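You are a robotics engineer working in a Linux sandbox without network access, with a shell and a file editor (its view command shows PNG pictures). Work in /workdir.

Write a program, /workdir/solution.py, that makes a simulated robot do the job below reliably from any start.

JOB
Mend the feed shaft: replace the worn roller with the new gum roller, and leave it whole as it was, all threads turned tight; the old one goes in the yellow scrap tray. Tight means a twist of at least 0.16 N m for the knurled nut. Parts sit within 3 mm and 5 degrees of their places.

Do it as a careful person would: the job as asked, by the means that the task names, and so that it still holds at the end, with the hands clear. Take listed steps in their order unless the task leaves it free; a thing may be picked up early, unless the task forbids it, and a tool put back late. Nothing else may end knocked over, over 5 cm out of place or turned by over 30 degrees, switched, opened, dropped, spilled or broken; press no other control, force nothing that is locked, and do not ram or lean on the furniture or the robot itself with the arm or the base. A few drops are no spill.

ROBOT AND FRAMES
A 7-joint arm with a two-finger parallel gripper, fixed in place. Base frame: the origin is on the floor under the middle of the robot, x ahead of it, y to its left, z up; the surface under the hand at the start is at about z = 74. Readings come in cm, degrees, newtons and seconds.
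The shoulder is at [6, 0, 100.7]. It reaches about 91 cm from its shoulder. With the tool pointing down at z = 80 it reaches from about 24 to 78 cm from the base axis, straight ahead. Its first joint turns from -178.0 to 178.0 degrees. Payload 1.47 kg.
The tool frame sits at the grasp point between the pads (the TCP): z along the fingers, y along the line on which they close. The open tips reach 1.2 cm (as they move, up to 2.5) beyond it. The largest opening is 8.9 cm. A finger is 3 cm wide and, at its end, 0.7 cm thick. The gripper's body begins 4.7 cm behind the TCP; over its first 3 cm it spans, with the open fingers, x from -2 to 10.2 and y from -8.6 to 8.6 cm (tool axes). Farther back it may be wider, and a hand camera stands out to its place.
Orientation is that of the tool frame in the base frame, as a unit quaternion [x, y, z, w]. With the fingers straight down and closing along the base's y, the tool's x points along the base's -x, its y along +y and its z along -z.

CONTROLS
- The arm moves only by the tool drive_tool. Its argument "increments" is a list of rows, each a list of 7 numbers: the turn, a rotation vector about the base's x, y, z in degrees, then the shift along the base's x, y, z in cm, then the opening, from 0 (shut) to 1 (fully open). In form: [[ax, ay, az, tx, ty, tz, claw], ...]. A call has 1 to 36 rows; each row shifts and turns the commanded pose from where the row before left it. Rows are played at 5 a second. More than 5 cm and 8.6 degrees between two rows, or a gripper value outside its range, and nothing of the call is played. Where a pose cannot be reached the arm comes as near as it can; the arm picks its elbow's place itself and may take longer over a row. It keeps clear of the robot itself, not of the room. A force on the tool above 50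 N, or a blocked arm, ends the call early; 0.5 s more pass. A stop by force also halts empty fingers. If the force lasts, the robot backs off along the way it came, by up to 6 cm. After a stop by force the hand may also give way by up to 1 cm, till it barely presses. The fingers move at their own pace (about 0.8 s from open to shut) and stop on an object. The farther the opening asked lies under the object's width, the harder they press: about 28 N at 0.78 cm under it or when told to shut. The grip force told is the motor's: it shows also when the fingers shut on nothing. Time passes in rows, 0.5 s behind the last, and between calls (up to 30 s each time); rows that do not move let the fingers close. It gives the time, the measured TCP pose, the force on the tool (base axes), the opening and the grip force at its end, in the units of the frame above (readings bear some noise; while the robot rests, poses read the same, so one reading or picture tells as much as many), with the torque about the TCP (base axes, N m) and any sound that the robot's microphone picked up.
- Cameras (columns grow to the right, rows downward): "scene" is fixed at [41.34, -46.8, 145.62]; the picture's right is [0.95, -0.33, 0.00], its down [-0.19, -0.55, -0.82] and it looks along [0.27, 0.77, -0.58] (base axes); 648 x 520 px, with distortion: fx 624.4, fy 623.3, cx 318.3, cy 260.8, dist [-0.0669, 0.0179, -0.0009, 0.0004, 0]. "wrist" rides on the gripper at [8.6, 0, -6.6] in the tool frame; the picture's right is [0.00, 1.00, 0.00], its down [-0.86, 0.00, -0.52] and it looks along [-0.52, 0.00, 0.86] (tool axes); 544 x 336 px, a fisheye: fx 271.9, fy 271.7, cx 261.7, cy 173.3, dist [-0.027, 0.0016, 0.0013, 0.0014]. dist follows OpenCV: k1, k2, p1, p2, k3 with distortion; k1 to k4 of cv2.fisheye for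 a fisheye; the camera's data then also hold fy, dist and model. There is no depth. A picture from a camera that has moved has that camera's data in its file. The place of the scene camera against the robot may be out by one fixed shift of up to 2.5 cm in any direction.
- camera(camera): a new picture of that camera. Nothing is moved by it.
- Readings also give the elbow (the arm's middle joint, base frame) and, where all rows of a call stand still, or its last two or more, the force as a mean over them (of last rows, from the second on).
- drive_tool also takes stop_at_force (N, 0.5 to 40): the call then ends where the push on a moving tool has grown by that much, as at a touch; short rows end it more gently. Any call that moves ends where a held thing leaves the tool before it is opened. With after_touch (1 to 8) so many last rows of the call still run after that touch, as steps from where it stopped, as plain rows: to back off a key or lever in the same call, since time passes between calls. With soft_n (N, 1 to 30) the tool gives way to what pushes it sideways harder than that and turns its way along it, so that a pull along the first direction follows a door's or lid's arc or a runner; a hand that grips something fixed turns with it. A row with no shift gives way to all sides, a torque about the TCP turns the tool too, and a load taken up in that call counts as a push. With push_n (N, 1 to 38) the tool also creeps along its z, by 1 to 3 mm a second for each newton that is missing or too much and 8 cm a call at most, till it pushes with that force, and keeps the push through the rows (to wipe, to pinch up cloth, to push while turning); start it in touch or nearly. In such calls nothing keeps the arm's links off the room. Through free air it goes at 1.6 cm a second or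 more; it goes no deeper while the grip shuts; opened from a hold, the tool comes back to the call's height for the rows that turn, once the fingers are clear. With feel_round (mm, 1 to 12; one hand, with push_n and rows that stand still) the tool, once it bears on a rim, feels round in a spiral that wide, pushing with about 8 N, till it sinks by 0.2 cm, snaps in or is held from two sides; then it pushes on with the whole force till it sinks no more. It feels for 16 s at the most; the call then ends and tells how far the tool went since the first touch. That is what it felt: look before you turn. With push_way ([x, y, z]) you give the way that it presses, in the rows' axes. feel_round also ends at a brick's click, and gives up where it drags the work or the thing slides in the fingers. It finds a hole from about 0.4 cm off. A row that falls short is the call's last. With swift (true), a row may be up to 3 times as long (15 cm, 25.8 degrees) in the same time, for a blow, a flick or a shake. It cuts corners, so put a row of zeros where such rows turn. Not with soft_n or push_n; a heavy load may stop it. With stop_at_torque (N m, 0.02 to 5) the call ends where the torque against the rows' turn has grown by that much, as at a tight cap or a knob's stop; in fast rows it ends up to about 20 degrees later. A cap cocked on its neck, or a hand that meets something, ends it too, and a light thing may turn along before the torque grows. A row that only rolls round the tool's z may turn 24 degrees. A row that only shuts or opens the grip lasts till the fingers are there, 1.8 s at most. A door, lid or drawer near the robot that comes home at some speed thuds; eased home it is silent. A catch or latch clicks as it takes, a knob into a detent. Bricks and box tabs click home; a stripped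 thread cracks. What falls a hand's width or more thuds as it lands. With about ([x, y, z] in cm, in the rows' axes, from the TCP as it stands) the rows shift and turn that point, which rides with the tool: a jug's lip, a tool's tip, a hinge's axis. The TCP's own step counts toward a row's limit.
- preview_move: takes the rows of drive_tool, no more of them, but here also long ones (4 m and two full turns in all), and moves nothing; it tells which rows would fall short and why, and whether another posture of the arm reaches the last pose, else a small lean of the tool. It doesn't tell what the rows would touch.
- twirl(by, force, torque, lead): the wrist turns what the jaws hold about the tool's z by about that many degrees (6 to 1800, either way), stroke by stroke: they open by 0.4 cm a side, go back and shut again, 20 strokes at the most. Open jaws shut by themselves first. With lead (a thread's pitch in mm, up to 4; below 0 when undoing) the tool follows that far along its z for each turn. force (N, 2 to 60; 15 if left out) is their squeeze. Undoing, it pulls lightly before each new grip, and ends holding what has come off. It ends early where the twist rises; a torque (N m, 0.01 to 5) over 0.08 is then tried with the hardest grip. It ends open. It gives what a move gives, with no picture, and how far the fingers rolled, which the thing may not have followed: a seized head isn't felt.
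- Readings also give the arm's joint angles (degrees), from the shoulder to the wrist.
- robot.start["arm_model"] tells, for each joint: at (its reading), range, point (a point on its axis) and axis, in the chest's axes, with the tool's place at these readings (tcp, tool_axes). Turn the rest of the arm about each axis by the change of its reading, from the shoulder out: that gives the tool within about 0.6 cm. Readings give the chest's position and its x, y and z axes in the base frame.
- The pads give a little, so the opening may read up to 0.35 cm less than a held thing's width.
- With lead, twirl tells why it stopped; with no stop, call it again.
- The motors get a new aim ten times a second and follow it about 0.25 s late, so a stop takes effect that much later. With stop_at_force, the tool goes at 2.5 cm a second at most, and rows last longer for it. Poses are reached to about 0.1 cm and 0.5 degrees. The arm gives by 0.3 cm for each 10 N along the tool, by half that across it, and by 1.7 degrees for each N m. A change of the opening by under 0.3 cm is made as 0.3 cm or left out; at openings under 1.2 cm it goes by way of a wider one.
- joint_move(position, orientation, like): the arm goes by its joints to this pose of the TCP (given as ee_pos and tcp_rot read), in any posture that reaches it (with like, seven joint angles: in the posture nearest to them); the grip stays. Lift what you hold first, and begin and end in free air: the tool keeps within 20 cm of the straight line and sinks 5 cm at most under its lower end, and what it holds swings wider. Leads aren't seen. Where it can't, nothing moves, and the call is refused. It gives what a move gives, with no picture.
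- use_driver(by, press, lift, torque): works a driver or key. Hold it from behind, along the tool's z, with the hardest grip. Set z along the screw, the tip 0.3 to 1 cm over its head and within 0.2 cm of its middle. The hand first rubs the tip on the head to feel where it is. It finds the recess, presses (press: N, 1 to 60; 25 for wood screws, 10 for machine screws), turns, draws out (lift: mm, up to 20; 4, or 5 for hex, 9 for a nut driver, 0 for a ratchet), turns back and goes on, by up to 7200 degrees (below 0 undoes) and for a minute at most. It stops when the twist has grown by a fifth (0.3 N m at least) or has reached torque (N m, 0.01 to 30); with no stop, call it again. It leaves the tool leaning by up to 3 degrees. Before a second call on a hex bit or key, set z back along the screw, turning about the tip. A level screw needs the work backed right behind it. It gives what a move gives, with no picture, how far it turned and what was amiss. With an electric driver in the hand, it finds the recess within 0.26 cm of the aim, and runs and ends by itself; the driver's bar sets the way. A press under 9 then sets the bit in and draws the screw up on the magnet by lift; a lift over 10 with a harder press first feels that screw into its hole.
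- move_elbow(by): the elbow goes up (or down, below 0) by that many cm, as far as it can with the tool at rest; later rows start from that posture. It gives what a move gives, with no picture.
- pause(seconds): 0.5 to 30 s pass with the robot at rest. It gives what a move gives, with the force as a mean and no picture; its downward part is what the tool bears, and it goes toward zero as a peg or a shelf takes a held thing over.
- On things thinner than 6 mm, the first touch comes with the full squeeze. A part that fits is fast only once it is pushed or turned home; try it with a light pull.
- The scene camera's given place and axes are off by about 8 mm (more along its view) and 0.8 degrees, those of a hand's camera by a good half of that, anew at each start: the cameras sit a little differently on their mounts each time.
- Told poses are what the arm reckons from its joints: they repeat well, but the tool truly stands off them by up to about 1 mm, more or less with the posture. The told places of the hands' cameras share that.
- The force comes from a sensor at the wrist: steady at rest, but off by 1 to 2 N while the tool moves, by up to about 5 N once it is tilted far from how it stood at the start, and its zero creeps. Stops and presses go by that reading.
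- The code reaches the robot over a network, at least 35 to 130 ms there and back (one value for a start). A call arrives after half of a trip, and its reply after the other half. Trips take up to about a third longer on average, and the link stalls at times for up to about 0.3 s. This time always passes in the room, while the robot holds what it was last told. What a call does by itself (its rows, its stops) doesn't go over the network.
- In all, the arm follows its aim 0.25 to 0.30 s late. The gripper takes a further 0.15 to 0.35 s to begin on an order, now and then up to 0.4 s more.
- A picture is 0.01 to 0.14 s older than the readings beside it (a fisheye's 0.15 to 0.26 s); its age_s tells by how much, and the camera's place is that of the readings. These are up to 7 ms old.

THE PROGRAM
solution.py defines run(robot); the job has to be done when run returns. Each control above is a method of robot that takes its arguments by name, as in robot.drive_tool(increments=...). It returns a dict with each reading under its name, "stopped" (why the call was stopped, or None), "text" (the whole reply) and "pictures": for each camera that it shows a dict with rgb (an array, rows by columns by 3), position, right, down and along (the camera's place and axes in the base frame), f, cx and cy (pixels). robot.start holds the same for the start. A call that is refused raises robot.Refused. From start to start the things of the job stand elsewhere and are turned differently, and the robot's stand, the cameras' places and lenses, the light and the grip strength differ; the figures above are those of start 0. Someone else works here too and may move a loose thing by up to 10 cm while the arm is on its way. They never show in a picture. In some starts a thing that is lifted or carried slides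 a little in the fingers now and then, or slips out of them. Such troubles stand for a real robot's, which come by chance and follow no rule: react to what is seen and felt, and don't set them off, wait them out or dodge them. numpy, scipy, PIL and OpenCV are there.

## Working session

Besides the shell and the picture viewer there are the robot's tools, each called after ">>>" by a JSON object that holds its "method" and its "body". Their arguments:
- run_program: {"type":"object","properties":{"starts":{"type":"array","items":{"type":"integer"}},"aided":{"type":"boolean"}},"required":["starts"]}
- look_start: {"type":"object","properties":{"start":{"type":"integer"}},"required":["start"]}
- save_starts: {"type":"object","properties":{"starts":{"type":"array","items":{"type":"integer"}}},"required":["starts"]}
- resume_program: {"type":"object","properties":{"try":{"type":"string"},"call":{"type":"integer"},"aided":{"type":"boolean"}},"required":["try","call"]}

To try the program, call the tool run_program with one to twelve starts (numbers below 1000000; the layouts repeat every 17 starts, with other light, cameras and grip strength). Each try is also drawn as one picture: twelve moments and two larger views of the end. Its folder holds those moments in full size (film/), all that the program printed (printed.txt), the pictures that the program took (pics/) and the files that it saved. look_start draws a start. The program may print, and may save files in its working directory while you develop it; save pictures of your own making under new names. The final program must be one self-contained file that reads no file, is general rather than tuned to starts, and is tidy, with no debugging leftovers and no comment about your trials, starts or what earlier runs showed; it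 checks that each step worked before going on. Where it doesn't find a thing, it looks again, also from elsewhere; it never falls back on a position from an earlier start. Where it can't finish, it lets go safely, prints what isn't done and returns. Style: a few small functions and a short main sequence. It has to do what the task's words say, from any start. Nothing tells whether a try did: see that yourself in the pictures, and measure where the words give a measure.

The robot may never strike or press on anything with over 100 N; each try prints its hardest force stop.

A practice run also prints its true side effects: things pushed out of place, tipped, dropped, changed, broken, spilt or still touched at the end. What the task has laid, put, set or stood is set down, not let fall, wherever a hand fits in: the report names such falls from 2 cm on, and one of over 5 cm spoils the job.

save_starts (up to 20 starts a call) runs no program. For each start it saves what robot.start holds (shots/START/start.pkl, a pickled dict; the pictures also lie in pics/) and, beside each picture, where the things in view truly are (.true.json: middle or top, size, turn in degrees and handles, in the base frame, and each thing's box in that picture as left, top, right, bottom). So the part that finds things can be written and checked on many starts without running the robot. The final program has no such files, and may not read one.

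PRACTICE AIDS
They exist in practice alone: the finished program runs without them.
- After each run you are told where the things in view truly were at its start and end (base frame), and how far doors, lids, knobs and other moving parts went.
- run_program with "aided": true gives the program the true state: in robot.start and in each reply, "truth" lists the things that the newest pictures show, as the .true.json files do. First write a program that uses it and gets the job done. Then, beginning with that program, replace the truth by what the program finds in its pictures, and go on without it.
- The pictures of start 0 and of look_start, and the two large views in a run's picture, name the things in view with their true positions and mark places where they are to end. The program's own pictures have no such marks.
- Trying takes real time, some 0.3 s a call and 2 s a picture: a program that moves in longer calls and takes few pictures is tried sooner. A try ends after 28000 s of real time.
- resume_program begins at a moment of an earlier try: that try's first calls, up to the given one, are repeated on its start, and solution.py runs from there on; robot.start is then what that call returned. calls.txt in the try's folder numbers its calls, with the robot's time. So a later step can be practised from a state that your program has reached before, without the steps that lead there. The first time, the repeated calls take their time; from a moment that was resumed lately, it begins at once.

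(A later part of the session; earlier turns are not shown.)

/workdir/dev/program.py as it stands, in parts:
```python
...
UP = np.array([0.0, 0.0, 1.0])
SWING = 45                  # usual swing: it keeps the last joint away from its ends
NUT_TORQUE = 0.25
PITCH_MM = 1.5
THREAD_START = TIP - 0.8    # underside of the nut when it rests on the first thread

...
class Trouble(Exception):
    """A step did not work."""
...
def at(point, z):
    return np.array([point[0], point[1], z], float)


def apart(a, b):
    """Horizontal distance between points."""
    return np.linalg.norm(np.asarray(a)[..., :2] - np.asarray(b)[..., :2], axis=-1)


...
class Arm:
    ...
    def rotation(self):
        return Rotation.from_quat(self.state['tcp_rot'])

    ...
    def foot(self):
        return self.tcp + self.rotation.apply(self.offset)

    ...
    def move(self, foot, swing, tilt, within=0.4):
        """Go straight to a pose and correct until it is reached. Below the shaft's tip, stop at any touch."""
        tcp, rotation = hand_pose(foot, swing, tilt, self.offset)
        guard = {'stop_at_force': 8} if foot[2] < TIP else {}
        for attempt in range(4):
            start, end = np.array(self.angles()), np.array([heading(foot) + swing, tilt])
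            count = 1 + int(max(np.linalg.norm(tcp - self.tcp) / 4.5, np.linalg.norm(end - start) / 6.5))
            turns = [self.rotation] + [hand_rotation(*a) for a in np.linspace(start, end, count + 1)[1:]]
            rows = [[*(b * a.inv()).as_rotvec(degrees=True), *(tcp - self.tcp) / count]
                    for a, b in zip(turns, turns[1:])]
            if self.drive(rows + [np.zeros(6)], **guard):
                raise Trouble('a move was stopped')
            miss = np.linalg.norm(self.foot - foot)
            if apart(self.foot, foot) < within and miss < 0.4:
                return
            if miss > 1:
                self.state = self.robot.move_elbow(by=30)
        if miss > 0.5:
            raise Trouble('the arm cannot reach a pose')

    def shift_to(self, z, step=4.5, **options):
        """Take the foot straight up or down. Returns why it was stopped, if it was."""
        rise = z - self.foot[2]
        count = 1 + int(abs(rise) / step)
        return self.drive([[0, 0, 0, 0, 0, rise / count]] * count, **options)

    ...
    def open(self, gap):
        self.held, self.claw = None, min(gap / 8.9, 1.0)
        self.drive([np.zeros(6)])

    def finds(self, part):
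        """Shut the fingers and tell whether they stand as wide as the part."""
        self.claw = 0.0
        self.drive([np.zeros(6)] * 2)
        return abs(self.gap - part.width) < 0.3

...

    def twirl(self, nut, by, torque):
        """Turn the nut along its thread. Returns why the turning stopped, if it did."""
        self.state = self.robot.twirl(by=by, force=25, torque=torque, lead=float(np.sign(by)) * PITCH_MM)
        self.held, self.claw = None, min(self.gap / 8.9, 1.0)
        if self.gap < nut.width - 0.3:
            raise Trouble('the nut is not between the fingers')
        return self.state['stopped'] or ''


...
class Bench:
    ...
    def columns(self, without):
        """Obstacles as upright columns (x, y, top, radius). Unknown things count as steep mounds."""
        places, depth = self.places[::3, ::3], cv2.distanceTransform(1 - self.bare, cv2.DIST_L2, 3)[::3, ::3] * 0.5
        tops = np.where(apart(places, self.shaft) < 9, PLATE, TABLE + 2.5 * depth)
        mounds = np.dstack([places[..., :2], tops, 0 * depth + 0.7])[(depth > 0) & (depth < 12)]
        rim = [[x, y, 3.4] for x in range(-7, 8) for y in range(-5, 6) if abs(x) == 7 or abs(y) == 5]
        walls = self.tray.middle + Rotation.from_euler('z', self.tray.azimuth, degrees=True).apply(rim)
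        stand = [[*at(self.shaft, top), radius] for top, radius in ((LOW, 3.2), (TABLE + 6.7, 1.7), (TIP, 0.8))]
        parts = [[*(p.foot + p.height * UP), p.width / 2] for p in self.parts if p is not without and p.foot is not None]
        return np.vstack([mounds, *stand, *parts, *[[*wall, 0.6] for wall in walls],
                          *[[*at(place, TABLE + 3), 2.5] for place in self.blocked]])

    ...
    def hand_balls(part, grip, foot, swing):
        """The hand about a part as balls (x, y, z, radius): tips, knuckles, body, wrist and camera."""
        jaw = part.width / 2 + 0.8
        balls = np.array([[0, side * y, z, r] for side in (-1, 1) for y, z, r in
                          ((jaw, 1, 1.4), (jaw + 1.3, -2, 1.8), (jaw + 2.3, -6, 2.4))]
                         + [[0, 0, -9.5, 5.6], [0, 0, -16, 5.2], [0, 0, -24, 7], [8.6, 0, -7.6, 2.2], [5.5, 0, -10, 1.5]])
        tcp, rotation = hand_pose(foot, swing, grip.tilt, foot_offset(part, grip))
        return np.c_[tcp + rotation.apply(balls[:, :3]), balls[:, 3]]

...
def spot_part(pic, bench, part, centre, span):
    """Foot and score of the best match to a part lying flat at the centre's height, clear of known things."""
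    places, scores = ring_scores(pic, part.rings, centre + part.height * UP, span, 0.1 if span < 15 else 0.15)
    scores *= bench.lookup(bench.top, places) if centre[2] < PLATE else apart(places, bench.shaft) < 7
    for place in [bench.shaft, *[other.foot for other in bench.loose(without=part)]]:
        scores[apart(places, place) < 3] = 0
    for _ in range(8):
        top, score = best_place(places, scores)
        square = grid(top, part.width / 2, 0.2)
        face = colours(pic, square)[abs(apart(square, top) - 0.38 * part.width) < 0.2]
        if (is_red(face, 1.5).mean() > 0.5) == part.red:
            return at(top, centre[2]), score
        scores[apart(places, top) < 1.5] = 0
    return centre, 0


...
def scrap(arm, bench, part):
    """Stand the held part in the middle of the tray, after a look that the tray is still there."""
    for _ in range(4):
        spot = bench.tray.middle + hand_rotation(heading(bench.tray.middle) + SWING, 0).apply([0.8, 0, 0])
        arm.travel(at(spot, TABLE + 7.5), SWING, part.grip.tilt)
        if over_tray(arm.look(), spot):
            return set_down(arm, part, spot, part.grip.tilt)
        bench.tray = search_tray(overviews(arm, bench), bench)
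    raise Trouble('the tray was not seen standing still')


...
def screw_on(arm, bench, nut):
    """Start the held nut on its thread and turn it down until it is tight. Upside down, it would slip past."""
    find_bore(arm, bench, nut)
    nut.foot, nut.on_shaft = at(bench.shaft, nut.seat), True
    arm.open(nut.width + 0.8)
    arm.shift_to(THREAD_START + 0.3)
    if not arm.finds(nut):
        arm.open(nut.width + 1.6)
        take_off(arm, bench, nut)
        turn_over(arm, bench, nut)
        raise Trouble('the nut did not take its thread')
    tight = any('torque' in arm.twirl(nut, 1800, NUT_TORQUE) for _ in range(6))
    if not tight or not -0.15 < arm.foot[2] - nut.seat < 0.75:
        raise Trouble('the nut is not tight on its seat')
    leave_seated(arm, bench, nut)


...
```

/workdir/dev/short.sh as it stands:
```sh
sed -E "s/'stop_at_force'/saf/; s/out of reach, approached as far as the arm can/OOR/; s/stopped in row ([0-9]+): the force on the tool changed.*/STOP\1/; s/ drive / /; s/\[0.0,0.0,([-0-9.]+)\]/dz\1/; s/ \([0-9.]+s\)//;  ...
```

```bash
cd /workdir && for s in 101 102 103 104 106 108 111 105 109 107; do echo "=== $s"; awk '/bring knurled nut screw_on/{f=1} f' runs/020_start$s/log.txt | awk '/feel_round/{c=8} c&&c--' | sh dev/short.sh 300 | sed -E "s/ q\[[^]]*\]//; s/\{'push_n[^}]*\}/FEEL/; s/\{'by': ([-0-9]*)[^}]*\}/\1/; s/stopped in row 2: it sank.*/SANK/; s/the twist at the wrist rose to the torque asked for/TORQUE/" | head -8; done
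```

```text
=== 101
#226 t654.9 2r dz0.0 FEEL foot[61.03,24.9,92.14] lean-0.6,0.4 F[0.89,-1.24,6.41] w3.17 SANK
#227 t656.1 1r dz0.0  foot[61.02,24.93,92.14] lean-0.6,0.4 F[0.77,-0.4,0.2] w4.03
#228 t656.9 1r dz0.26  foot[61.03,24.95,92.37] lean-0.6,0.4 F[0.8,-0.4,0.1] w4.03
#229 t658.5 2r dz0.0  foot[61.04,24.95,92.39] lean-0.7,0.5 F[1.09,-0.32,0.1] w3.17
#230 t724.3 twirl  1800 foot[61.0,24.88,92.0] lean-0.9,-0.2 F[0.57,-0.38,0.17] w4.76  {'fingers rolled': 920.0, 'strokes': 6}
#231 t790.8 twirl  1800 foot[61.04,24.97,91.71] lean0.2,0.1 F[1.0,-0.5,0.21] w4.76  {'fingers rolled': 910.0, 'strokes': 6}
#232 t828.7 twirl  1800 foot[61.03,24.95,91.52] lean0.4,0.2 F[0.99,-0.49,0.35] w4.76 TORQUE {'fingers rolled': 309.0, 'strokes': 4}
>>> leave_seated knurled nut
=== 102
#228 t682.2 2r dz0.0 FEEL foot[66.04,20.0,92.08] lean-0.9,0.4 F[0.03,-0.68,5.44] w3.17 SANK
#229 t683.2 1r dz0.0  foot[66.03,20.03,92.09] lean-0.9,0.6 F[0.0,0.08,-0.51] w4.04
#230 t684.1 1r dz0.31  foot[66.05,20.02,92.39] lean-0.9,0.8 F[0.0,0.1,-0.5] w4.04
#231 t685.5 2r dz0.0  foot[66.06,20.02,92.39] lean-0.9,0.8 F[0.18,0.08,-0.49] w3.17
#232 t751.5 twirl  1800 foot[66.01,19.91,92.19] lean-0.6,0.9 F[0.15,-0.24,-0.71] w4.75  {'fingers rolled': 930.0, 'strokes': 6}
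#233 t817.1 twirl  1800 foot[65.96,19.89,91.98] lean-1.4,0.8 F[-0.43,0.26,-0.86] w4.75  {'fingers rolled': 900.0, 'strokes': 6}
#234 t855.4 twirl  1800 foot[66.02,19.89,91.94] lean-0.9,-1.2 F[-0.26,-0.01,-0.56] w4.75 TORQUE {'fingers rolled': 310.0, 'strokes': 4}
>>> leave_seated knurled nut
=== 103
#226 t655.4 2r dz0.0 FEEL foot[61.13,0.08,92.09] lean0.3,0.9 F[0.08,-0.28,6.66] w3.12 SANK
#227 t656.7 1r dz0.0  foot[61.13,0.08,92.09] lean0.3,0.9 F[0.0,0.05,0.27] w4.04
#228 t657.5 1r dz0.31  foot[61.16,0.07,92.45] lean0.2,1.0 F[-0.3,0.0,0.1] w4.04
#229 t658.9 2r dz0.0  foot[61.14,0.07,92.43] lean0.3,0.9 F[-0.37,0.08,0.29] w3.12
#230 t725.9 twirl  1800 foot[61.04,-0.02,92.09] lean-0.1,1.1 F[-0.42,0.23,0.01] w4.76  {'fingers rolled': 920.0, 'strokes': 6}
#231 t792.1 twirl  1800 foot[61.05,-0.03,91.83] lean-0.9,1.2 F[-0.13,0.15,0.34] w4.76  {'fingers rolled': 900.0, 'strokes': 6}
#232 t830.7 twirl  1800 foot[61.06,-0.05,91.7] lean-1.2,-0.4 F[-0.2,0.15,-0.09] w4.67 TORQUE {'fingers rolled': 309.0, 'strokes': 4}
>>> leave_seated knurled nut
=== 104
#319 t819.0 2r dz0.0 FEEL foot[66.15,-4.88,92.11] lean0.3,-0.2 F[-1.84,-1.53,5.92] w3.15 SANK
#320 t820.2 1r dz0.0  foot[66.15,-4.87,92.11] lean0.3,-0.2 F[-0.71,-1.69,1.54] w4.03
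#321 t821.0 1r dz0.29  foot[66.12,-4.9,92.43] lean0.3,-0.2 F[-0.5,-1.7,1.5] w4.03
#322 t822.4 2r dz0.0  foot[66.14,-4.91,92.47] lean0.3,-0.2 F[-0.41,-1.58,1.44] w3.15
#323 t887.4 twirl  1800 foot[66.13,-4.99,92.09] lean0.9,-0.3 F[-0.52,-1.44,1.33] w4.77  {'fingers rolled': 930.0, 'strokes': 6}
#324 t952.1 twirl  1800 foot[66.06,-5.0,91.87] lean0.6,0.3 F[-0.74,-1.79,1.6] w4.77  {'fingers rolled': 900.0, 'strokes': 6}
#325 t990.5 twirl  1800 foot[66.01,-4.87,91.78] lean-0.8,0.7 F[-0.49,-1.87,1.57] w4.77 TORQUE {'fingers rolled': 309.0, 'strokes': 4}
>>> leave_seated knurled nut
=== 106
#229 t660.5 2r dz0.0 FEEL foot[66.04,-20.01,92.13] lean-0.4,0.4 F[-0.12,-1.78,5.63] w3.17 SANK
#230 t661.7 1r dz0.0  foot[66.05,-19.97,92.12] lean-0.4,0.4 F[0.33,-0.74,-0.27] w4.03
#231 t662.5 1r dz0.28  foot[66.09,-19.99,92.37] lean-0.6,0.5 F[-0.3,-0.6,-0.3] w4.03
#232 t664.1 2r dz0.0  foot[66.11,-20.0,92.4] lean-0.6,0.5 F[0.08,-0.83,-0.32] w3.17
#233 t728.2 twirl  1800 foot[66.03,-20.03,92.06] lean-1.4,0.5 F[0.1,-0.65,-0.8] w4.77  {'fingers rolled': 930.0, 'strokes': 6}
#234 t791.9 twirl  1800 foot[66.06,-20.09,91.75] lean-1.0,0.0 F[-0.29,-0.66,-0.58] w4.77  {'fingers rolled': 900.0, 'strokes': 6}
#235 t829.6 twirl  1800 foot[66.01,-20.06,91.6] lean-0.1,-1.0 F[0.73,-0.69,-0.49] w4.77 TORQUE {'fingers rolled': 310.0, 'strokes': 4}
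>>> leave_seated knurled nut
=== 108
#227 t658.8 2r dz0.0 FEEL foot[50.19,-43.15,92.17] lean-0.5,-0.0 F[-0.36,-0.2,6.09] w3.12 SANK
#228 t660.0 1r dz0.0  foot[50.19,-43.15,92.18] lean-0.5,-0.0 F[0.51,0.2,0.24] w4.04
#229 t660.9 1r dz0.22  foot[50.15,-43.16,92.39] lean-0.5,-0.0 F[0.5,0.4,0.2] w4.04
#230 t662.5 2r dz0.0  foot[50.15,-43.15,92.4] lean-0.5,0.0 F[0.48,0.66,0.26] w3.16
#231 t727.2 twirl  1800 foot[50.14,-43.07,92.05] lean-0.3,-0.1 F[0.6,0.64,0.04] w4.76  {'fingers rolled': 940.0, 'strokes': 6}
#232 t794.2 twirl  1800 foot[50.18,-43.09,91.71] lean-0.3,-0.2 F[0.47,0.27,-0.03] w4.76  {'fingers rolled': 900.0, 'strokes': 6}
#233 t832.5 twirl  1800 foot[50.22,-43.14,91.62] lean0.2,-0.3 F[0.76,0.17,-0.25] w4.76 TORQUE {'fingers rolled': 315.0, 'strokes': 4}
>>> leave_seated knurled nut
=== 111
#229 t650.2 2r dz0.0 FEEL foot[43.01,-43.1,92.14] lean0.4,-0.2 F[-1.54,0.71,2.85] w3.15 SANK
#230 t651.8 1r dz0.0  foot[43.01,-43.09,92.14] lean0.4,-0.2 F[-0.52,0.12,0.21] w4.05
#231 t652.6 1r dz0.26  foot[42.98,-43.09,92.37] lean0.4,-0.2 F[-0.4,0.1,-0.1] w4.05
#232 t654.0 2r dz0.0  foot[42.99,-43.09,92.36] lean0.4,-0.2 F[-0.29,0.02,-0.17] w3.15
#233 t720.4 twirl  1800 foot[43.14,-43.02,91.96] lean1.0,-0.5 F[-0.28,0.0,-0.23] w4.75  {'fingers rolled': 950.0, 'strokes': 6}
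#234 t786.8 twirl  1800 foot[43.16,-43.11,91.62] lean0.5,0.2 F[-0.23,0.06,-0.28] w4.75  {'fingers rolled': 900.0, 'strokes': 6}
#235 t825.1 twirl  1800 foot[43.19,-43.07,91.55] lean-0.6,0.9 F[0.11,0.06,-0.43] w4.72 TORQUE {'fingers rolled': 309.0, 'strokes': 4}
>>> leave_seated knurled nut
=== 105
#288 t769.1 2r dz0.0 FEEL foot[43.19,-50.23,92.01] lean-0.0,-0.6 F[-0.95,-0.7,6.75] w3.16
#289 t770.8 1r dz0.0  foot[43.19,-50.23,92.02] lean-0.0,-0.6 F[-0.29,-0.22,0.0] w4.03
#290 t771.6 1r dz0.38  foot[43.79,-50.22,91.91] lean-0.2,-0.1 F[0.0,-0.2,0.0] w4.03
#291 t773.2 2r dz0.0  foot[43.74,-50.3,91.91] lean-0.2,-0.1 F[0.13,-1.68,-0.16] w3.16
#292 t838.1 twirl  1800 foot[43.16,-50.19,91.53] lean0.6,-0.3 F[-0.27,0.02,-0.06] w4.73  {'fingers rolled': 940.0, 'strokes': 6}
#293 t903.1 twirl  1800 foot[43.12,-50.13,91.13] lean0.2,0.2 F[0.19,-0.87,-0.09] w4.73  {'fingers rolled': 900.0, 'strokes': 6}
#294 t941.1 twirl  1800 foot[43.16,-50.19,91.01] lean-0.4,0.7 F[0.22,-0.01,0.13] w4.73 TORQUE {'fingers rolled': 309.0, 'strokes': 4}
!! screw_on Trouble('the nut is not tight on its seat')
=== 109
#235 t692.7 2r dz0.0 FEEL foot[43.14,-43.1,92.02] lean-0.8,0.1 F[-0.39,-1.08,7.07] w3.16
#236 t694.1 1r dz0.0  foot[43.14,-43.1,92.03] lean-0.8,0.1 F[0.14,0.1,0.07] w4.06
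#237 t695.0 1r dz0.37  foot[43.23,-42.95,91.76] lean-0.2,-0.2 F[0.0,-0.5,0.7] w4.06
#238 t696.4 2r dz0.0  foot[43.23,-43.1,91.9] lean-0.5,-0.3 F[0.72,-2.15,0.63] w3.16
#239 t761.2 twirl  1800 foot[43.02,-42.96,91.5] lean0.3,-0.7 F[-0.09,-0.03,0.15] w4.72  {'fingers rolled': 950.0, 'strokes': 6}
#240 t825.7 twirl  1800 foot[43.1,-43.06,91.12] lean0.6,-0.1 F[-0.23,-0.04,0.34] w4.72  {'fingers rolled': 900.0, 'strokes': 6}
#241 t863.2 twirl  1800 foot[43.1,-43.02,90.97] lean0.1,1.0 F[0.21,0.41,0.3] w4.72 TORQUE {'fingers rolled': 284.0, 'strokes': 4}
!! screw_on Trouble('the nut is not tight on its seat')
=== 107
#245 t676.2 2r dz0.0 FEEL foot[65.98,-20.19,92.1] lean0.1,-0.1 F[-1.61,0.4,3.3] w3.16 SANK
#246 t677.4 1r dz0.0  foot[65.97,-20.19,92.1] lean0.1,-0.1 F[-0.05,-0.2,0.58] w4.03
#247 t678.2 1r dz0.3  foot[65.98,-20.17,92.5] lean0.1,-0.1 F[-0.2,0.0,0.2] w4.03
#248 t679.6 2r dz0.0  foot[65.98,-20.19,92.39] lean0.1,-0.1 F[0.12,-0.13,0.44] w3.16
#249 t743.6 twirl  1800 foot[65.8,-20.2,91.95] lean0.4,-1.0 F[-0.19,-0.21,0.25] w4.76  {'fingers rolled': 930.0, 'strokes': 6}
#250 t808.7 twirl  1800 foot[65.88,-20.23,91.43] lean1.0,-0.5 F[0.17,-0.08,-0.31] w4.76  {'fingers rolled': 900.0, 'strokes': 6}
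#251 t847.4 twirl  1800 foot[65.87,-20.2,91.32] lean0.5,1.3 F[-0.13,-0.26,0.11] w4.67 TORQUE {'fingers rolled': 310.0, 'strokes': 4}
>>> leave_seated knurled nut
```

View /workdir/runs/020_start110/film.png

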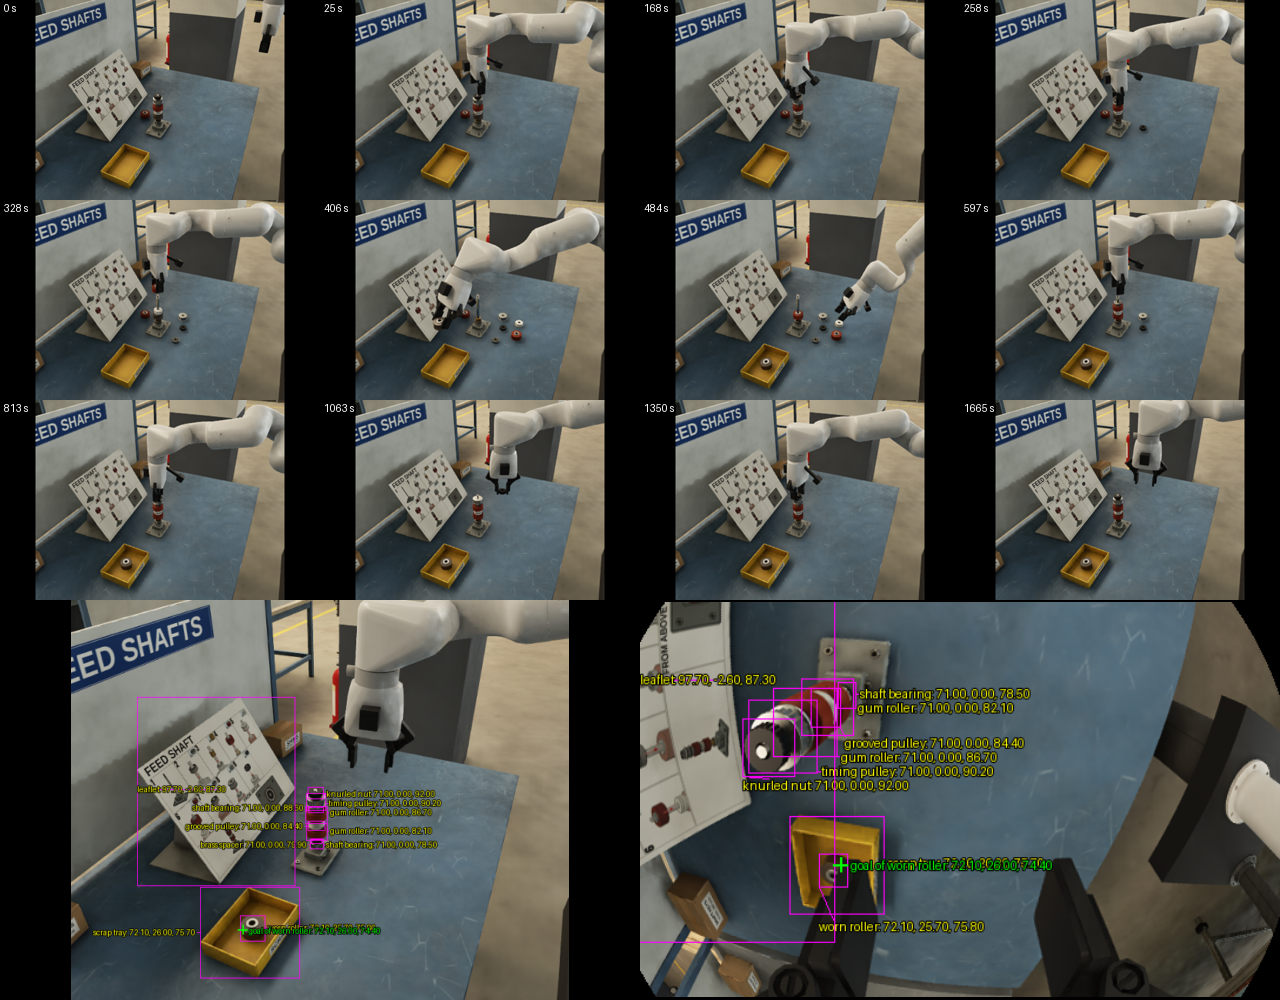

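```bash
cd /workdir && grep -n -B9 -A22 'not between' runs/020_start107/log.txt | grep -v 'spot_part\|choose_grip' | sh dev/short.sh 260 | sed -E 's/ q\[[^]]*\]//' | head -50; echo; for s in 104 105; do echo == $s; grep -n -B7 -m1 'fingers missed' runs/020_start$s/log.txt | sh dev/short.sh 200| sed -E 's/ q\[[^]]*\]//'; done
```

```text
48-#19 t25.8 1r dz0.0  foot[66.06,-20.26,94.58] lean-0.1,-0.1 F[-0.02,-0.09,0.03] w4.81
49-#20 t26.8 2r [-0.07,0.02,0.02]  foot[65.93,-20.22,94.58] lean-0.1,-0.1 F[0.1,-0.1,-0.1] w4.81
50-#21 t28.8 7r dz-3.28 {saf: 6} foot[65.93,-20.25,91.34] lean-0.1,-0.2 F[0.1,-0.4,0.2] w4.81
51-#22 t29.8 2r [0.05,0.01,-0.04] {saf: 8} foot[65.94,-20.23,91.33] lean0.2,0.2 F[-0.1,-0.2,0.2] w4.81
52-#23 t31.4 2r dz0.0  foot[65.93,-20.21,91.34] lean0.2,0.2 F[-0.29,0.17,0.39] w3.19
53->>>> unscrew knurled nut
54-#24 t102.4 twirl  {'by': -1800,'force': 25,'torque': 0.6,'lead': -1.5} foot[65.9,-20.31,92.2] lean0.8,-0.2 F[-0.12,-0.21,0.15] w4.76  {'fingers rolled': -1020.0, 'strokes': 6}
55-#25 t166.0 twirl  {'by': -1800,'force': 25,'torque': 0.6,'lead': -1.5} foot[65.89,-20.32,92.67] lean-0.1,-0.3 F[-0.13,-0.36,0.26] w4.76  {'fingers rolled': -720.0, 'strokes': 5}
56-#26 t183.3 twirl  {'by': -1800,'force': 25,'torque': 0.6,'lead': -1.5} foot[65.85,-20.31,92.87] lean-0.0,0.4 F[0.01,-0.43,0.85] w0.0 the grip shut on nothing {'fingers rolled': 0.0, 'strokes': 0}
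57:!! unscrew Trouble('the nut is not between the fingers')
58:!! take_off Trouble('the nut is not between the fingers')
59:!! fetch Trouble('the nut is not between the fingers')
60->> put_aside knurled nut
61-#27 t184.6 3r dz0.0  foot[65.85,-20.31,92.87] lean-0.0,0.4 F[-0.11,-0.33,0.49] w0.0
62-#28 t186.2 1r dz0.0  foot[65.88,-20.29,92.84] lean0.1,0.2 F[-0.14,-0.49,0.58] w4.84
63-#29 t187.1 1r dz1.76  foot[65.89,-20.34,94.62] lean0.1,0.2 F[0.0,-0.2,0.3] w4.84
64-#30 t188.5 4r [-8.8,2.99,1.94]  foot[57.09,-17.32,96.54] lean0.1,-0.0 F[-0.2,-0.2,-0.3] w4.84
65-#31 t193.2 20r [0.04,-0.06,0.06]  foot[57.1,-17.35,96.6] lean-0.2,-0.1 F[-0.2,-0.5,0.3] w4.84
66-#32 t194.6 4r [8.89,-2.89,-2.0]  foot[65.92,-20.28,94.46] lean0.3,-0.2 F[0.1,-0.3,0.1] w4.84
67->>> level_on_shaft knurled nut
68-#33 camera pic8
69-  = find_level pic8 knurled nut [65.99, -20.23, 92.9] 90.70 93.20 -> (91.90,0.41)
70-  = level_on_shaft  -> 91.90
71->> fetch knurled nut
72->>> take_off knurled nut
73-#34 t195.9 2r [0.06,0.06,0.14]  foot[66.0,-20.15,94.68] lean-0.2,0.2 F[0.0,-0.2,0.3] w4.84
74->>>> grasp knurled nut 45 0
75-#35 t196.7 1r dz0.0  foot[65.99,-20.16,94.7] lean-0.2,0.2 F[-0.06,-0.26,0.23] w4.84
76-#36 t197.7 2r [0.01,-0.07,-0.1]  foot[66.1,-20.21,94.59] lean-0.2,0.2 F[0.1,-0.1,0.3] w4.84
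77-#37 t198.7 2r [-0.1,-0.02,0.01]  foot[65.95,-20.25,94.6] lean0.1,-0.1 F[0.0,-0.3,0.5] w4.84
78-#38 t200.5 6r dz-2.7 {saf: 6} foot[65.97,-20.26,91.91] lean0.1,-0.1 F[0.4,-0.3,0.4] w4.84
79-#39 t201.5 2r [0.01,0.03,-0.01] {saf: 8} foot[65.96,-20.29,91.95] lean0.1,-0.1 F[0.1,-0.4,0.4] w4.84
80-#40 t203.1 2r dz0.0  foot[66.0,-20.19,91.96] lean0.1,-0.1 F[0.51,0.4,0.47] w3.16
81->>>> unscrew knurled nut

== 104
354->>>> grasp grooved pulley 45 35 0.00
355-#194 t579.2 1r dz0.0  foot[54.25,8.3,80.86] lean-0.2,35.4 F[-1.07,-1.33,0.23] w5.33
356-#195 t580.9 2r [-0.01,0.03,-2.36] {saf: 8} foot[54.27,8.29,78.45] lean-0.1,34.9 F[-1.0,-1.2,0.3] w5.33
357-#196 t583.3 9r dz-4.45 {saf: 6} foot[54.22,8.3,74.03] lean-0.1,34.9 F[-1.1,-1.5,0.4] w5.33
358-#197 t584.3 2r [0.01,0.01,-0.03] {saf: 8} foot[54.29,8.38,74.04] lean0.4,35.0 F[-1.1,-1.5,0.4] w5.33
359-#198 t585.3 2r [-0.08,-0.05,-0.04] {saf: 8} foot[54.21,8.29,74.02] lean-0.1,34.9 F[-0.9,-1.4,0.4] w5.33
360-#199 t587.1 2r dz0.0  foot[54.23,8.28,73.96] lean-0.1,34.9 F[-1.0,-1.35,0.31] w0.0
361:!! grasp Trouble('the fingers missed the grooved pulley')
== 105
148->>>> grasp timing pulley 45 0 0.00
149-#75 t309.7 1r dz0.0  foot[31.05,-54.58,80.98] lean-0.1,0.2 F[-0.05,-0.1,-0.11] w5.77
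150-#76 t311.5 2r [-0.0,-0.06,-2.48] {saf: 8} foot[31.04,-54.68,78.52] lean-0.1,0.2 F[-0.2,-0.2,-0.3] w5.77
151-#77 t314.2 10r dz-4.52 {saf: 6} foot[31.1,-54.61,73.98] lean0.1,0.3 F[0.0,-0.2,0.0] w5.77
152-#78 t315.2 2r [-0.04,-0.02,0.02] {saf: 8} foot[31.05,-54.72,74.01] lean-0.2,-0.2 F[-0.1,-0.2,-0.3] w5.77
153-#79 t316.3 2r [-0.02,0.09,-0.01] {saf: 8} foot[30.98,-54.59,74.01] lean-0.2,-0.2 F[-0.2,0.0,-0.2] w5.77
154-#80 t318.1 2r dz0.0  foot[30.98,-54.59,74.02] lean-0.2,-0.2 F[-0.16,-0.1,-0.18] w0.0
155:!! grasp Trouble('the fingers missed the timing pulley')
```

```bash
cd /workdir && for s in 104 105; do echo == $s; grep -n 'bring\|= sight\|stock\|^!! \|set_down\|grasp' runs/020_start$s/log.txt | awk -v s=$s '(s==104 && $0+0>150 && $0+0<470) || (s==105 && $0+0>60 && $0+0<260)' | cut -c1-230 | grep -v '!! fetch\|!! pick_up'; done
```

```text
== 104
159:>>> set_down grooved pulley [54.15, 8.48, 74.0] 35
164:> bring worn roller scrap
169:>>>> grasp worn roller 45 35
179:!! scrap Trouble('the worn roller is not properly in the fingers')
189:>>> take_stock worn roller
212:  stock [('knurled nut', '[55.75, -8.02, 74.0]'), ('timing pulley', '[52.95, -0.42, 74.0]'), ('bearing', '[51.35, -15.42, 74.0]'), ('gum roller', '[46.95, -8.02, 74.0]'), ('grooved pulley', '[54.55, 8.38, 74.0]'), ('worn rolle
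223:  = sight  -> [67.15, 20.43, 74.0] (0.3s)
229:  = sight  -> [67.13, 20.4, 74.0] (0.3s)
232:>>>> grasp worn roller 185 0 0.00
248:>>>> set_down worn roller [43.65, -17.02, 74.0] 0
264:  = sight  -> [43.77, -17.06, 74.0] (0.3s)
270:  = sight  -> [43.75, -17.01, 74.0] (0.3s)
273:>>>> grasp worn roller 45 35 0.00
286:>>> set_down worn roller [67.06, 20.76, 74.0] 35
291:> bring new roller thread_on
304:  = sight  -> [65.7, -17.52, 74.0] (0.3s)
310:  = sight  -> [65.68, -17.55, 74.0] (0.3s)
313:>>>> grasp new roller 45 35 0.00
333:> bring grooved pulley thread_on
345:  = sight  -> [54.23, 8.3, 74.0] (0.1s)
351:  = sight  -> [54.23, 8.33, 74.0] (0.2s)
354:>>>> grasp grooved pulley 45 35 0.00
361:!! grasp Trouble('the fingers missed the grooved pulley')
381:>>> take_stock grooved pulley
403:  stock [('knurled nut', '[55.75, -8.02, 74.0]'), ('timing pulley', '[52.95, -0.42, 74.0]'), ('bearing', '[51.35, -15.42, 74.0]'), ('gum roller', '[46.75, -8.22, 74.0]'), ('grooved pulley', '[61.15, 5.98, 74.0]'), ('worn rolle
416:  = sight  -> [60.85, 5.85, 74.0] (0.2s)
422:  = sight  -> [60.83, 5.9, 74.0] (0.2s)
425:>>>> grasp grooved pulley 285 35 0.00
448:> bring gum roller thread_on
461:  = sight  -> [46.8, -8.17, 74.0] (0.4s)
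467:  = sight  -> [46.78, -8.15, 74.0] (0.4s)
== 105
67:>>> set_down knurled nut [40.19, -38.24, 74.0] 0
72:> bring timing pulley park
77:>>>> grasp timing pulley 45 0
90:>>> set_down timing pulley [31.19, -54.74, 74.0] 0
92:!! set_down Trouble('the timing pulley is not properly in the fingers')
93:!! park Trouble('the timing pulley is not properly in the fingers')
103:>>> take_stock timing pulley
126:  stock [('knurled nut', '[39.99, -38.44, 74.0]'), ('timing pulley', '[30.79, -54.84, 74.0]'), ('new roller', '[30.99, -42.64, 74.0]')]
139:  = sight  -> [31.04, -54.64, 74.0] (0.2s)
145:  = sight  -> [31.04, -54.62, 74.0] (0.2s)
148:>>>> grasp timing pulley 45 0 0.00
155:!! grasp Trouble('the fingers missed the timing pulley')
173:  = sight  -> [24.51, -50.28, 74.0] (0.2s)
184:  = sight  -> [24.56, -50.36, 74.0] (0.2s)
190:  = sight  -> [24.61, -50.33, 74.0] (0.1s)
193:>>>> grasp timing pulley 45 0 0.00
207:>>> set_down timing pulley [31.19, -54.74, 74.0] 0
212:> bring bearing park
217:>>>> grasp bearing 45 0
230:>>> set_down bearing [22.19, -53.24, 74.0] 0
235:> bring gum roller park
240:>>>> grasp gum roller 45 0
254:>>> set_down gum roller [35.69, -30.74, 74.0] 0
259:> bring grooved pulley park
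```

```bash
cd /workdir && python3 - <<'E'
p='dev/program.py'
s=open(p).read()
def rep(old,new):
    global s
    assert s.count(old)==1, old
    s=s.replace(old,new)
rep('''    def twirl(self, nut, by, torque):
        """Turn the nut along its thread. Returns why the turning stopped, if it did."""
        self.state = self.robot.twirl(by=by, force=25, torque=torque, lead=float(np.sign(by)) * PITCH_MM)
        self.held, self.claw = None, min(self.gap / 8.9, 1.0)
        if self.gap < nut.width - 0.3:
            raise Trouble('the nut is not between the fingers')
        return self.state['stopped'] or ''
''','''    def twirl(self, nut, way, torque, until):
        """Run the nut down (1) or up (-1) its thread until the named stop. Returns how far it went."""
        start, run_length = self.foot[2], 0
        for _ in range(8):
            self.state = self.robot.twirl(by=way * 1800, force=25, torque=torque, lead=way * PITCH * 10)
            self.held, self.claw = None, min(self.gap / 8.9, 1.0)
            if self.gap < nut.width - 0.3:
                raise Trouble('the nut is not between the fingers')
            run_length += abs(self.state['fingers rolled']) / 360 * PITCH
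            if until in (self.state['stopped'] or ''):
                return run_length
            self.shift_to(np.clip(start - way * run_length, nut.seat, THREAD_START + 0.3))
        raise Trouble('the nut does not follow its thread')
''')
rep('PITCH_MM = 1.5\n','PITCH = 0.15\n')
rep('''    for _ in range(8):
        if 'come off' in arm.twirl(nut, -1800, 0.6):
            arm.held, arm.claw = nut, 0.0
            arm.offset = arm.rotation.inv().apply(at(bench.shaft, arm.foot[2]) - arm.tcp)
            return
    raise Trouble('the nut does not come off')
''','''    arm.twirl(nut, -1, 0.6, until='come off')
    arm.held, arm.claw = nut, 0.0
    arm.offset = arm.rotation.inv().apply(at(bench.shaft, arm.foot[2]) - arm.tcp)
''')
rep('''    arm.open(nut.width + 0.8)
    arm.shift_to(THREAD_START + 0.3)
    if not arm.finds(nut):
''','''    arm.open(nut.width + 1.6)
    arm.move(at(bench.shaft, THREAD_START + 0.3), SWING, 0, within=0.08)
    if not arm.finds(nut):
''')
rep('''    tight = any('torque' in arm.twirl(nut, 1800, NUT_TORQUE) for _ in range(6))
    if not tight or not -0.15 < arm.foot[2] - nut.seat < 0.75:
        raise Trouble('the nut is not tight on its seat')
''','''    if arm.twirl(nut, 1, NUT_TORQUE, until='torque') < THREAD_START - nut.seat - 0.15:
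        raise Trouble('the nut went tight above its seat')
''')
rep('''            if apart(self.foot, foot) < within and miss < 0.4:
''','''            if apart(self.foot, foot) < within and miss < min(2 * within, 0.4):
''')
rep("        for attempt in range(4):\n            start, end","        for _ in range(4):\n            start, end")
rep('''        parts = [[*(p.foot + p.height * UP), p.width / 2] for p in self.parts if p is not without and p.foot is not None]
''','''        parts = [[*(p.foot + p.height * UP), p.width / 2]
                 for p in self.parts if p is not without and p.foot is not None]
''')
rep('''        balls = np.array([[0, side * y, z, r] for side in (-1, 1) for y, z, r in
                          ((jaw, 1, 1.4), (jaw + 1.3, -2, 1.8), (jaw + 2.3, -6, 2.4))]
                         + [[0, 0, -9.5, 5.6], [0, 0, -16, 5.2], [0, 0, -24, 7], [8.6, 0, -7.6, 2.2], [5.5, 0, -10, 1.5]])
''','''        finger = [(jaw, 1, 1.4), (jaw + 1.3, -2, 1.8), (jaw + 2.3, -6, 2.4)]
        body = [[0, 0, -9.5, 5.6], [0, 0, -16, 5.2], [0, 0, -24, 7], [8.6, 0, -7.6, 2.2], [5.5, 0, -10, 1.5]]
        balls = np.array([[0, side * y, z, r] for side in (-1, 1) for y, z, r in finger] + body)
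''')
open(p,'w').write(s)
E
awk '{ if (length($0)>120) print FILENAME": "FNR": "length($0) }' dev/program.py; grep -n 'PITCH' dev/program.py; grep -h 'come off' runs/020_*/log.txt | sh dev/short.sh 250 | sed -E 's/ q\[[^]]*\]//' | cut -c60-220; grep -h -c '' runs/020_*/log.txt | head -1
```

```text
24:PITCH = 0.15
390:            self.state = self.robot.twirl(by=way * 1800, force=25, torque=torque, lead=way * PITCH * 10)
394:            run_length += abs(self.state['fingers rolled']) / 360 * PITCH
ead': -1.5} foot[70.94,-5.08,92.79] lean-0.3,0.3 F[-0.1,0.0,-0.3] w3.16 it has come off its thread and is still held {'fingers rolled': -540.0, 'strokes': 4}
'lead': -1.5} foot[70.96,-5.05,92.79] lean-0.1,0.1 F[0.0,0.2,0.3] w3.16 it has come off its thread and is still held {'fingers rolled': -540.0, 'strokes': 4}
ead': -1.5} foot[61.0,24.91,92.65] lean-0.4,0.1 F[0.5,-0.5,-0.8] w3.17 it has come off its thread and is still held {'fingers rolled': -540.0, 'strokes': 4}
ead': -1.5} foot[66.06,19.94,92.73] lean-0.8,-0.4 F[0.8,0.0,-1.0] w3.17 it has come off its thread and is still held {'fingers rolled': -540.0, 'strokes': 4}
ead': -1.5} foot[61.08,-0.01,92.78] lean0.1,-0.1 F[0.0,0.1,-0.4] w3.16 it has come off its thread and is still held {'fingers rolled': -540.0, 'strokes': 4}
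ead': -1.5} foot[65.98,-4.95,92.94] lean-0.3,0.3 F[-0.5,0.4,-0.2] w3.15 it has come off its thread and is still held {'fingers rolled': -530.0, 'strokes': 4}
ead': -1.5} foot[43.19,-50.13,93.03] lean0.6,0.2 F[-0.1,-0.1,-0.4] w3.16 it has come off its thread and is still held {'fingers rolled': -530.0, 'strokes': 4}
'lead': -1.5} foot[43.19,-50.22,93.04] lean-0.3,0.1 F[0.0,0.1,-0.2] w3.16 it has come off its thread and is still held {'fingers rolled': -540.0, 'strokes': 4}
ead': -1.5} foot[66.07,-20.05,92.77] lean0.2,-0.1 F[0.1,-0.2,-0.4] w3.17 it has come off its thread and is still held {'fingers rolled': -540.0, 'strokes': 4}
ead': -1.5} foot[65.81,-20.27,92.78] lean0.2,0.2 F[0.1,-0.4,0.0] w3.16 it has come off its thread and is still held {'fingers rolled': -480.0, 'strokes': 3}
ead': -1.5} foot[50.14,-43.14,92.97] lean-0.2,0.5 F[0.2,-0.1,-0.1] w3.16 it has come off its thread and is still held {'fingers rolled': -540.0, 'strokes': 4}
ead': -1.5} foot[43.13,-43.16,92.83] lean0.2,0.1 F[-0.2,-0.1,0.3] w3.16 it has come off its thread and is still held {'fingers rolled': -540.0, 'strokes': 4}
'lead': -1.5} foot[43.11,-42.96,92.82] lean0.2,-0.3 F[-0.1,-0.2,0.0] w3.16 it has come off its thread and is still held {'fingers rolled': -540.0, 'strokes': 4}
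ead': -1.5} foot[71.06,-0.07,92.82] lean-0.0,0.8 F[0.3,-0.3,-0.1] w3.15 it has come off its thread and is still held {'fingers rolled': -540.0, 'strokes': 4}
'lead': -1.5} foot[71.01,-0.09,92.72] lean0.2,0.3 F[-0.3,-0.2,-0.2] w3.19 it has come off its thread and is still held {'fingers rolled': -540.0, 'strokes': 4}
'lead': -1.5} foot[70.99,-0.03,92.82] lean-0.2,-0.8 F[-0.2,-0.7,0.2] w3.15 it has come off its thread and is still held {'fingers rolled': -540.0, 'strokes': 4}
ead': -1.5} foot[43.18,-42.99,92.86] lean0.5,0.5 F[-0.2,-0.3,-0.2] w3.15 it has come off its thread and is still held {'fingers rolled': -540.0, 'strokes': 4}
485
```

```bash
cd /workdir && cp dev/program.py dev/program_021.py && cat dev/program.py dev/hook.py > solution.py && python3 -c "import solution" && rm -f log.txt
```

```text
(no output)
```

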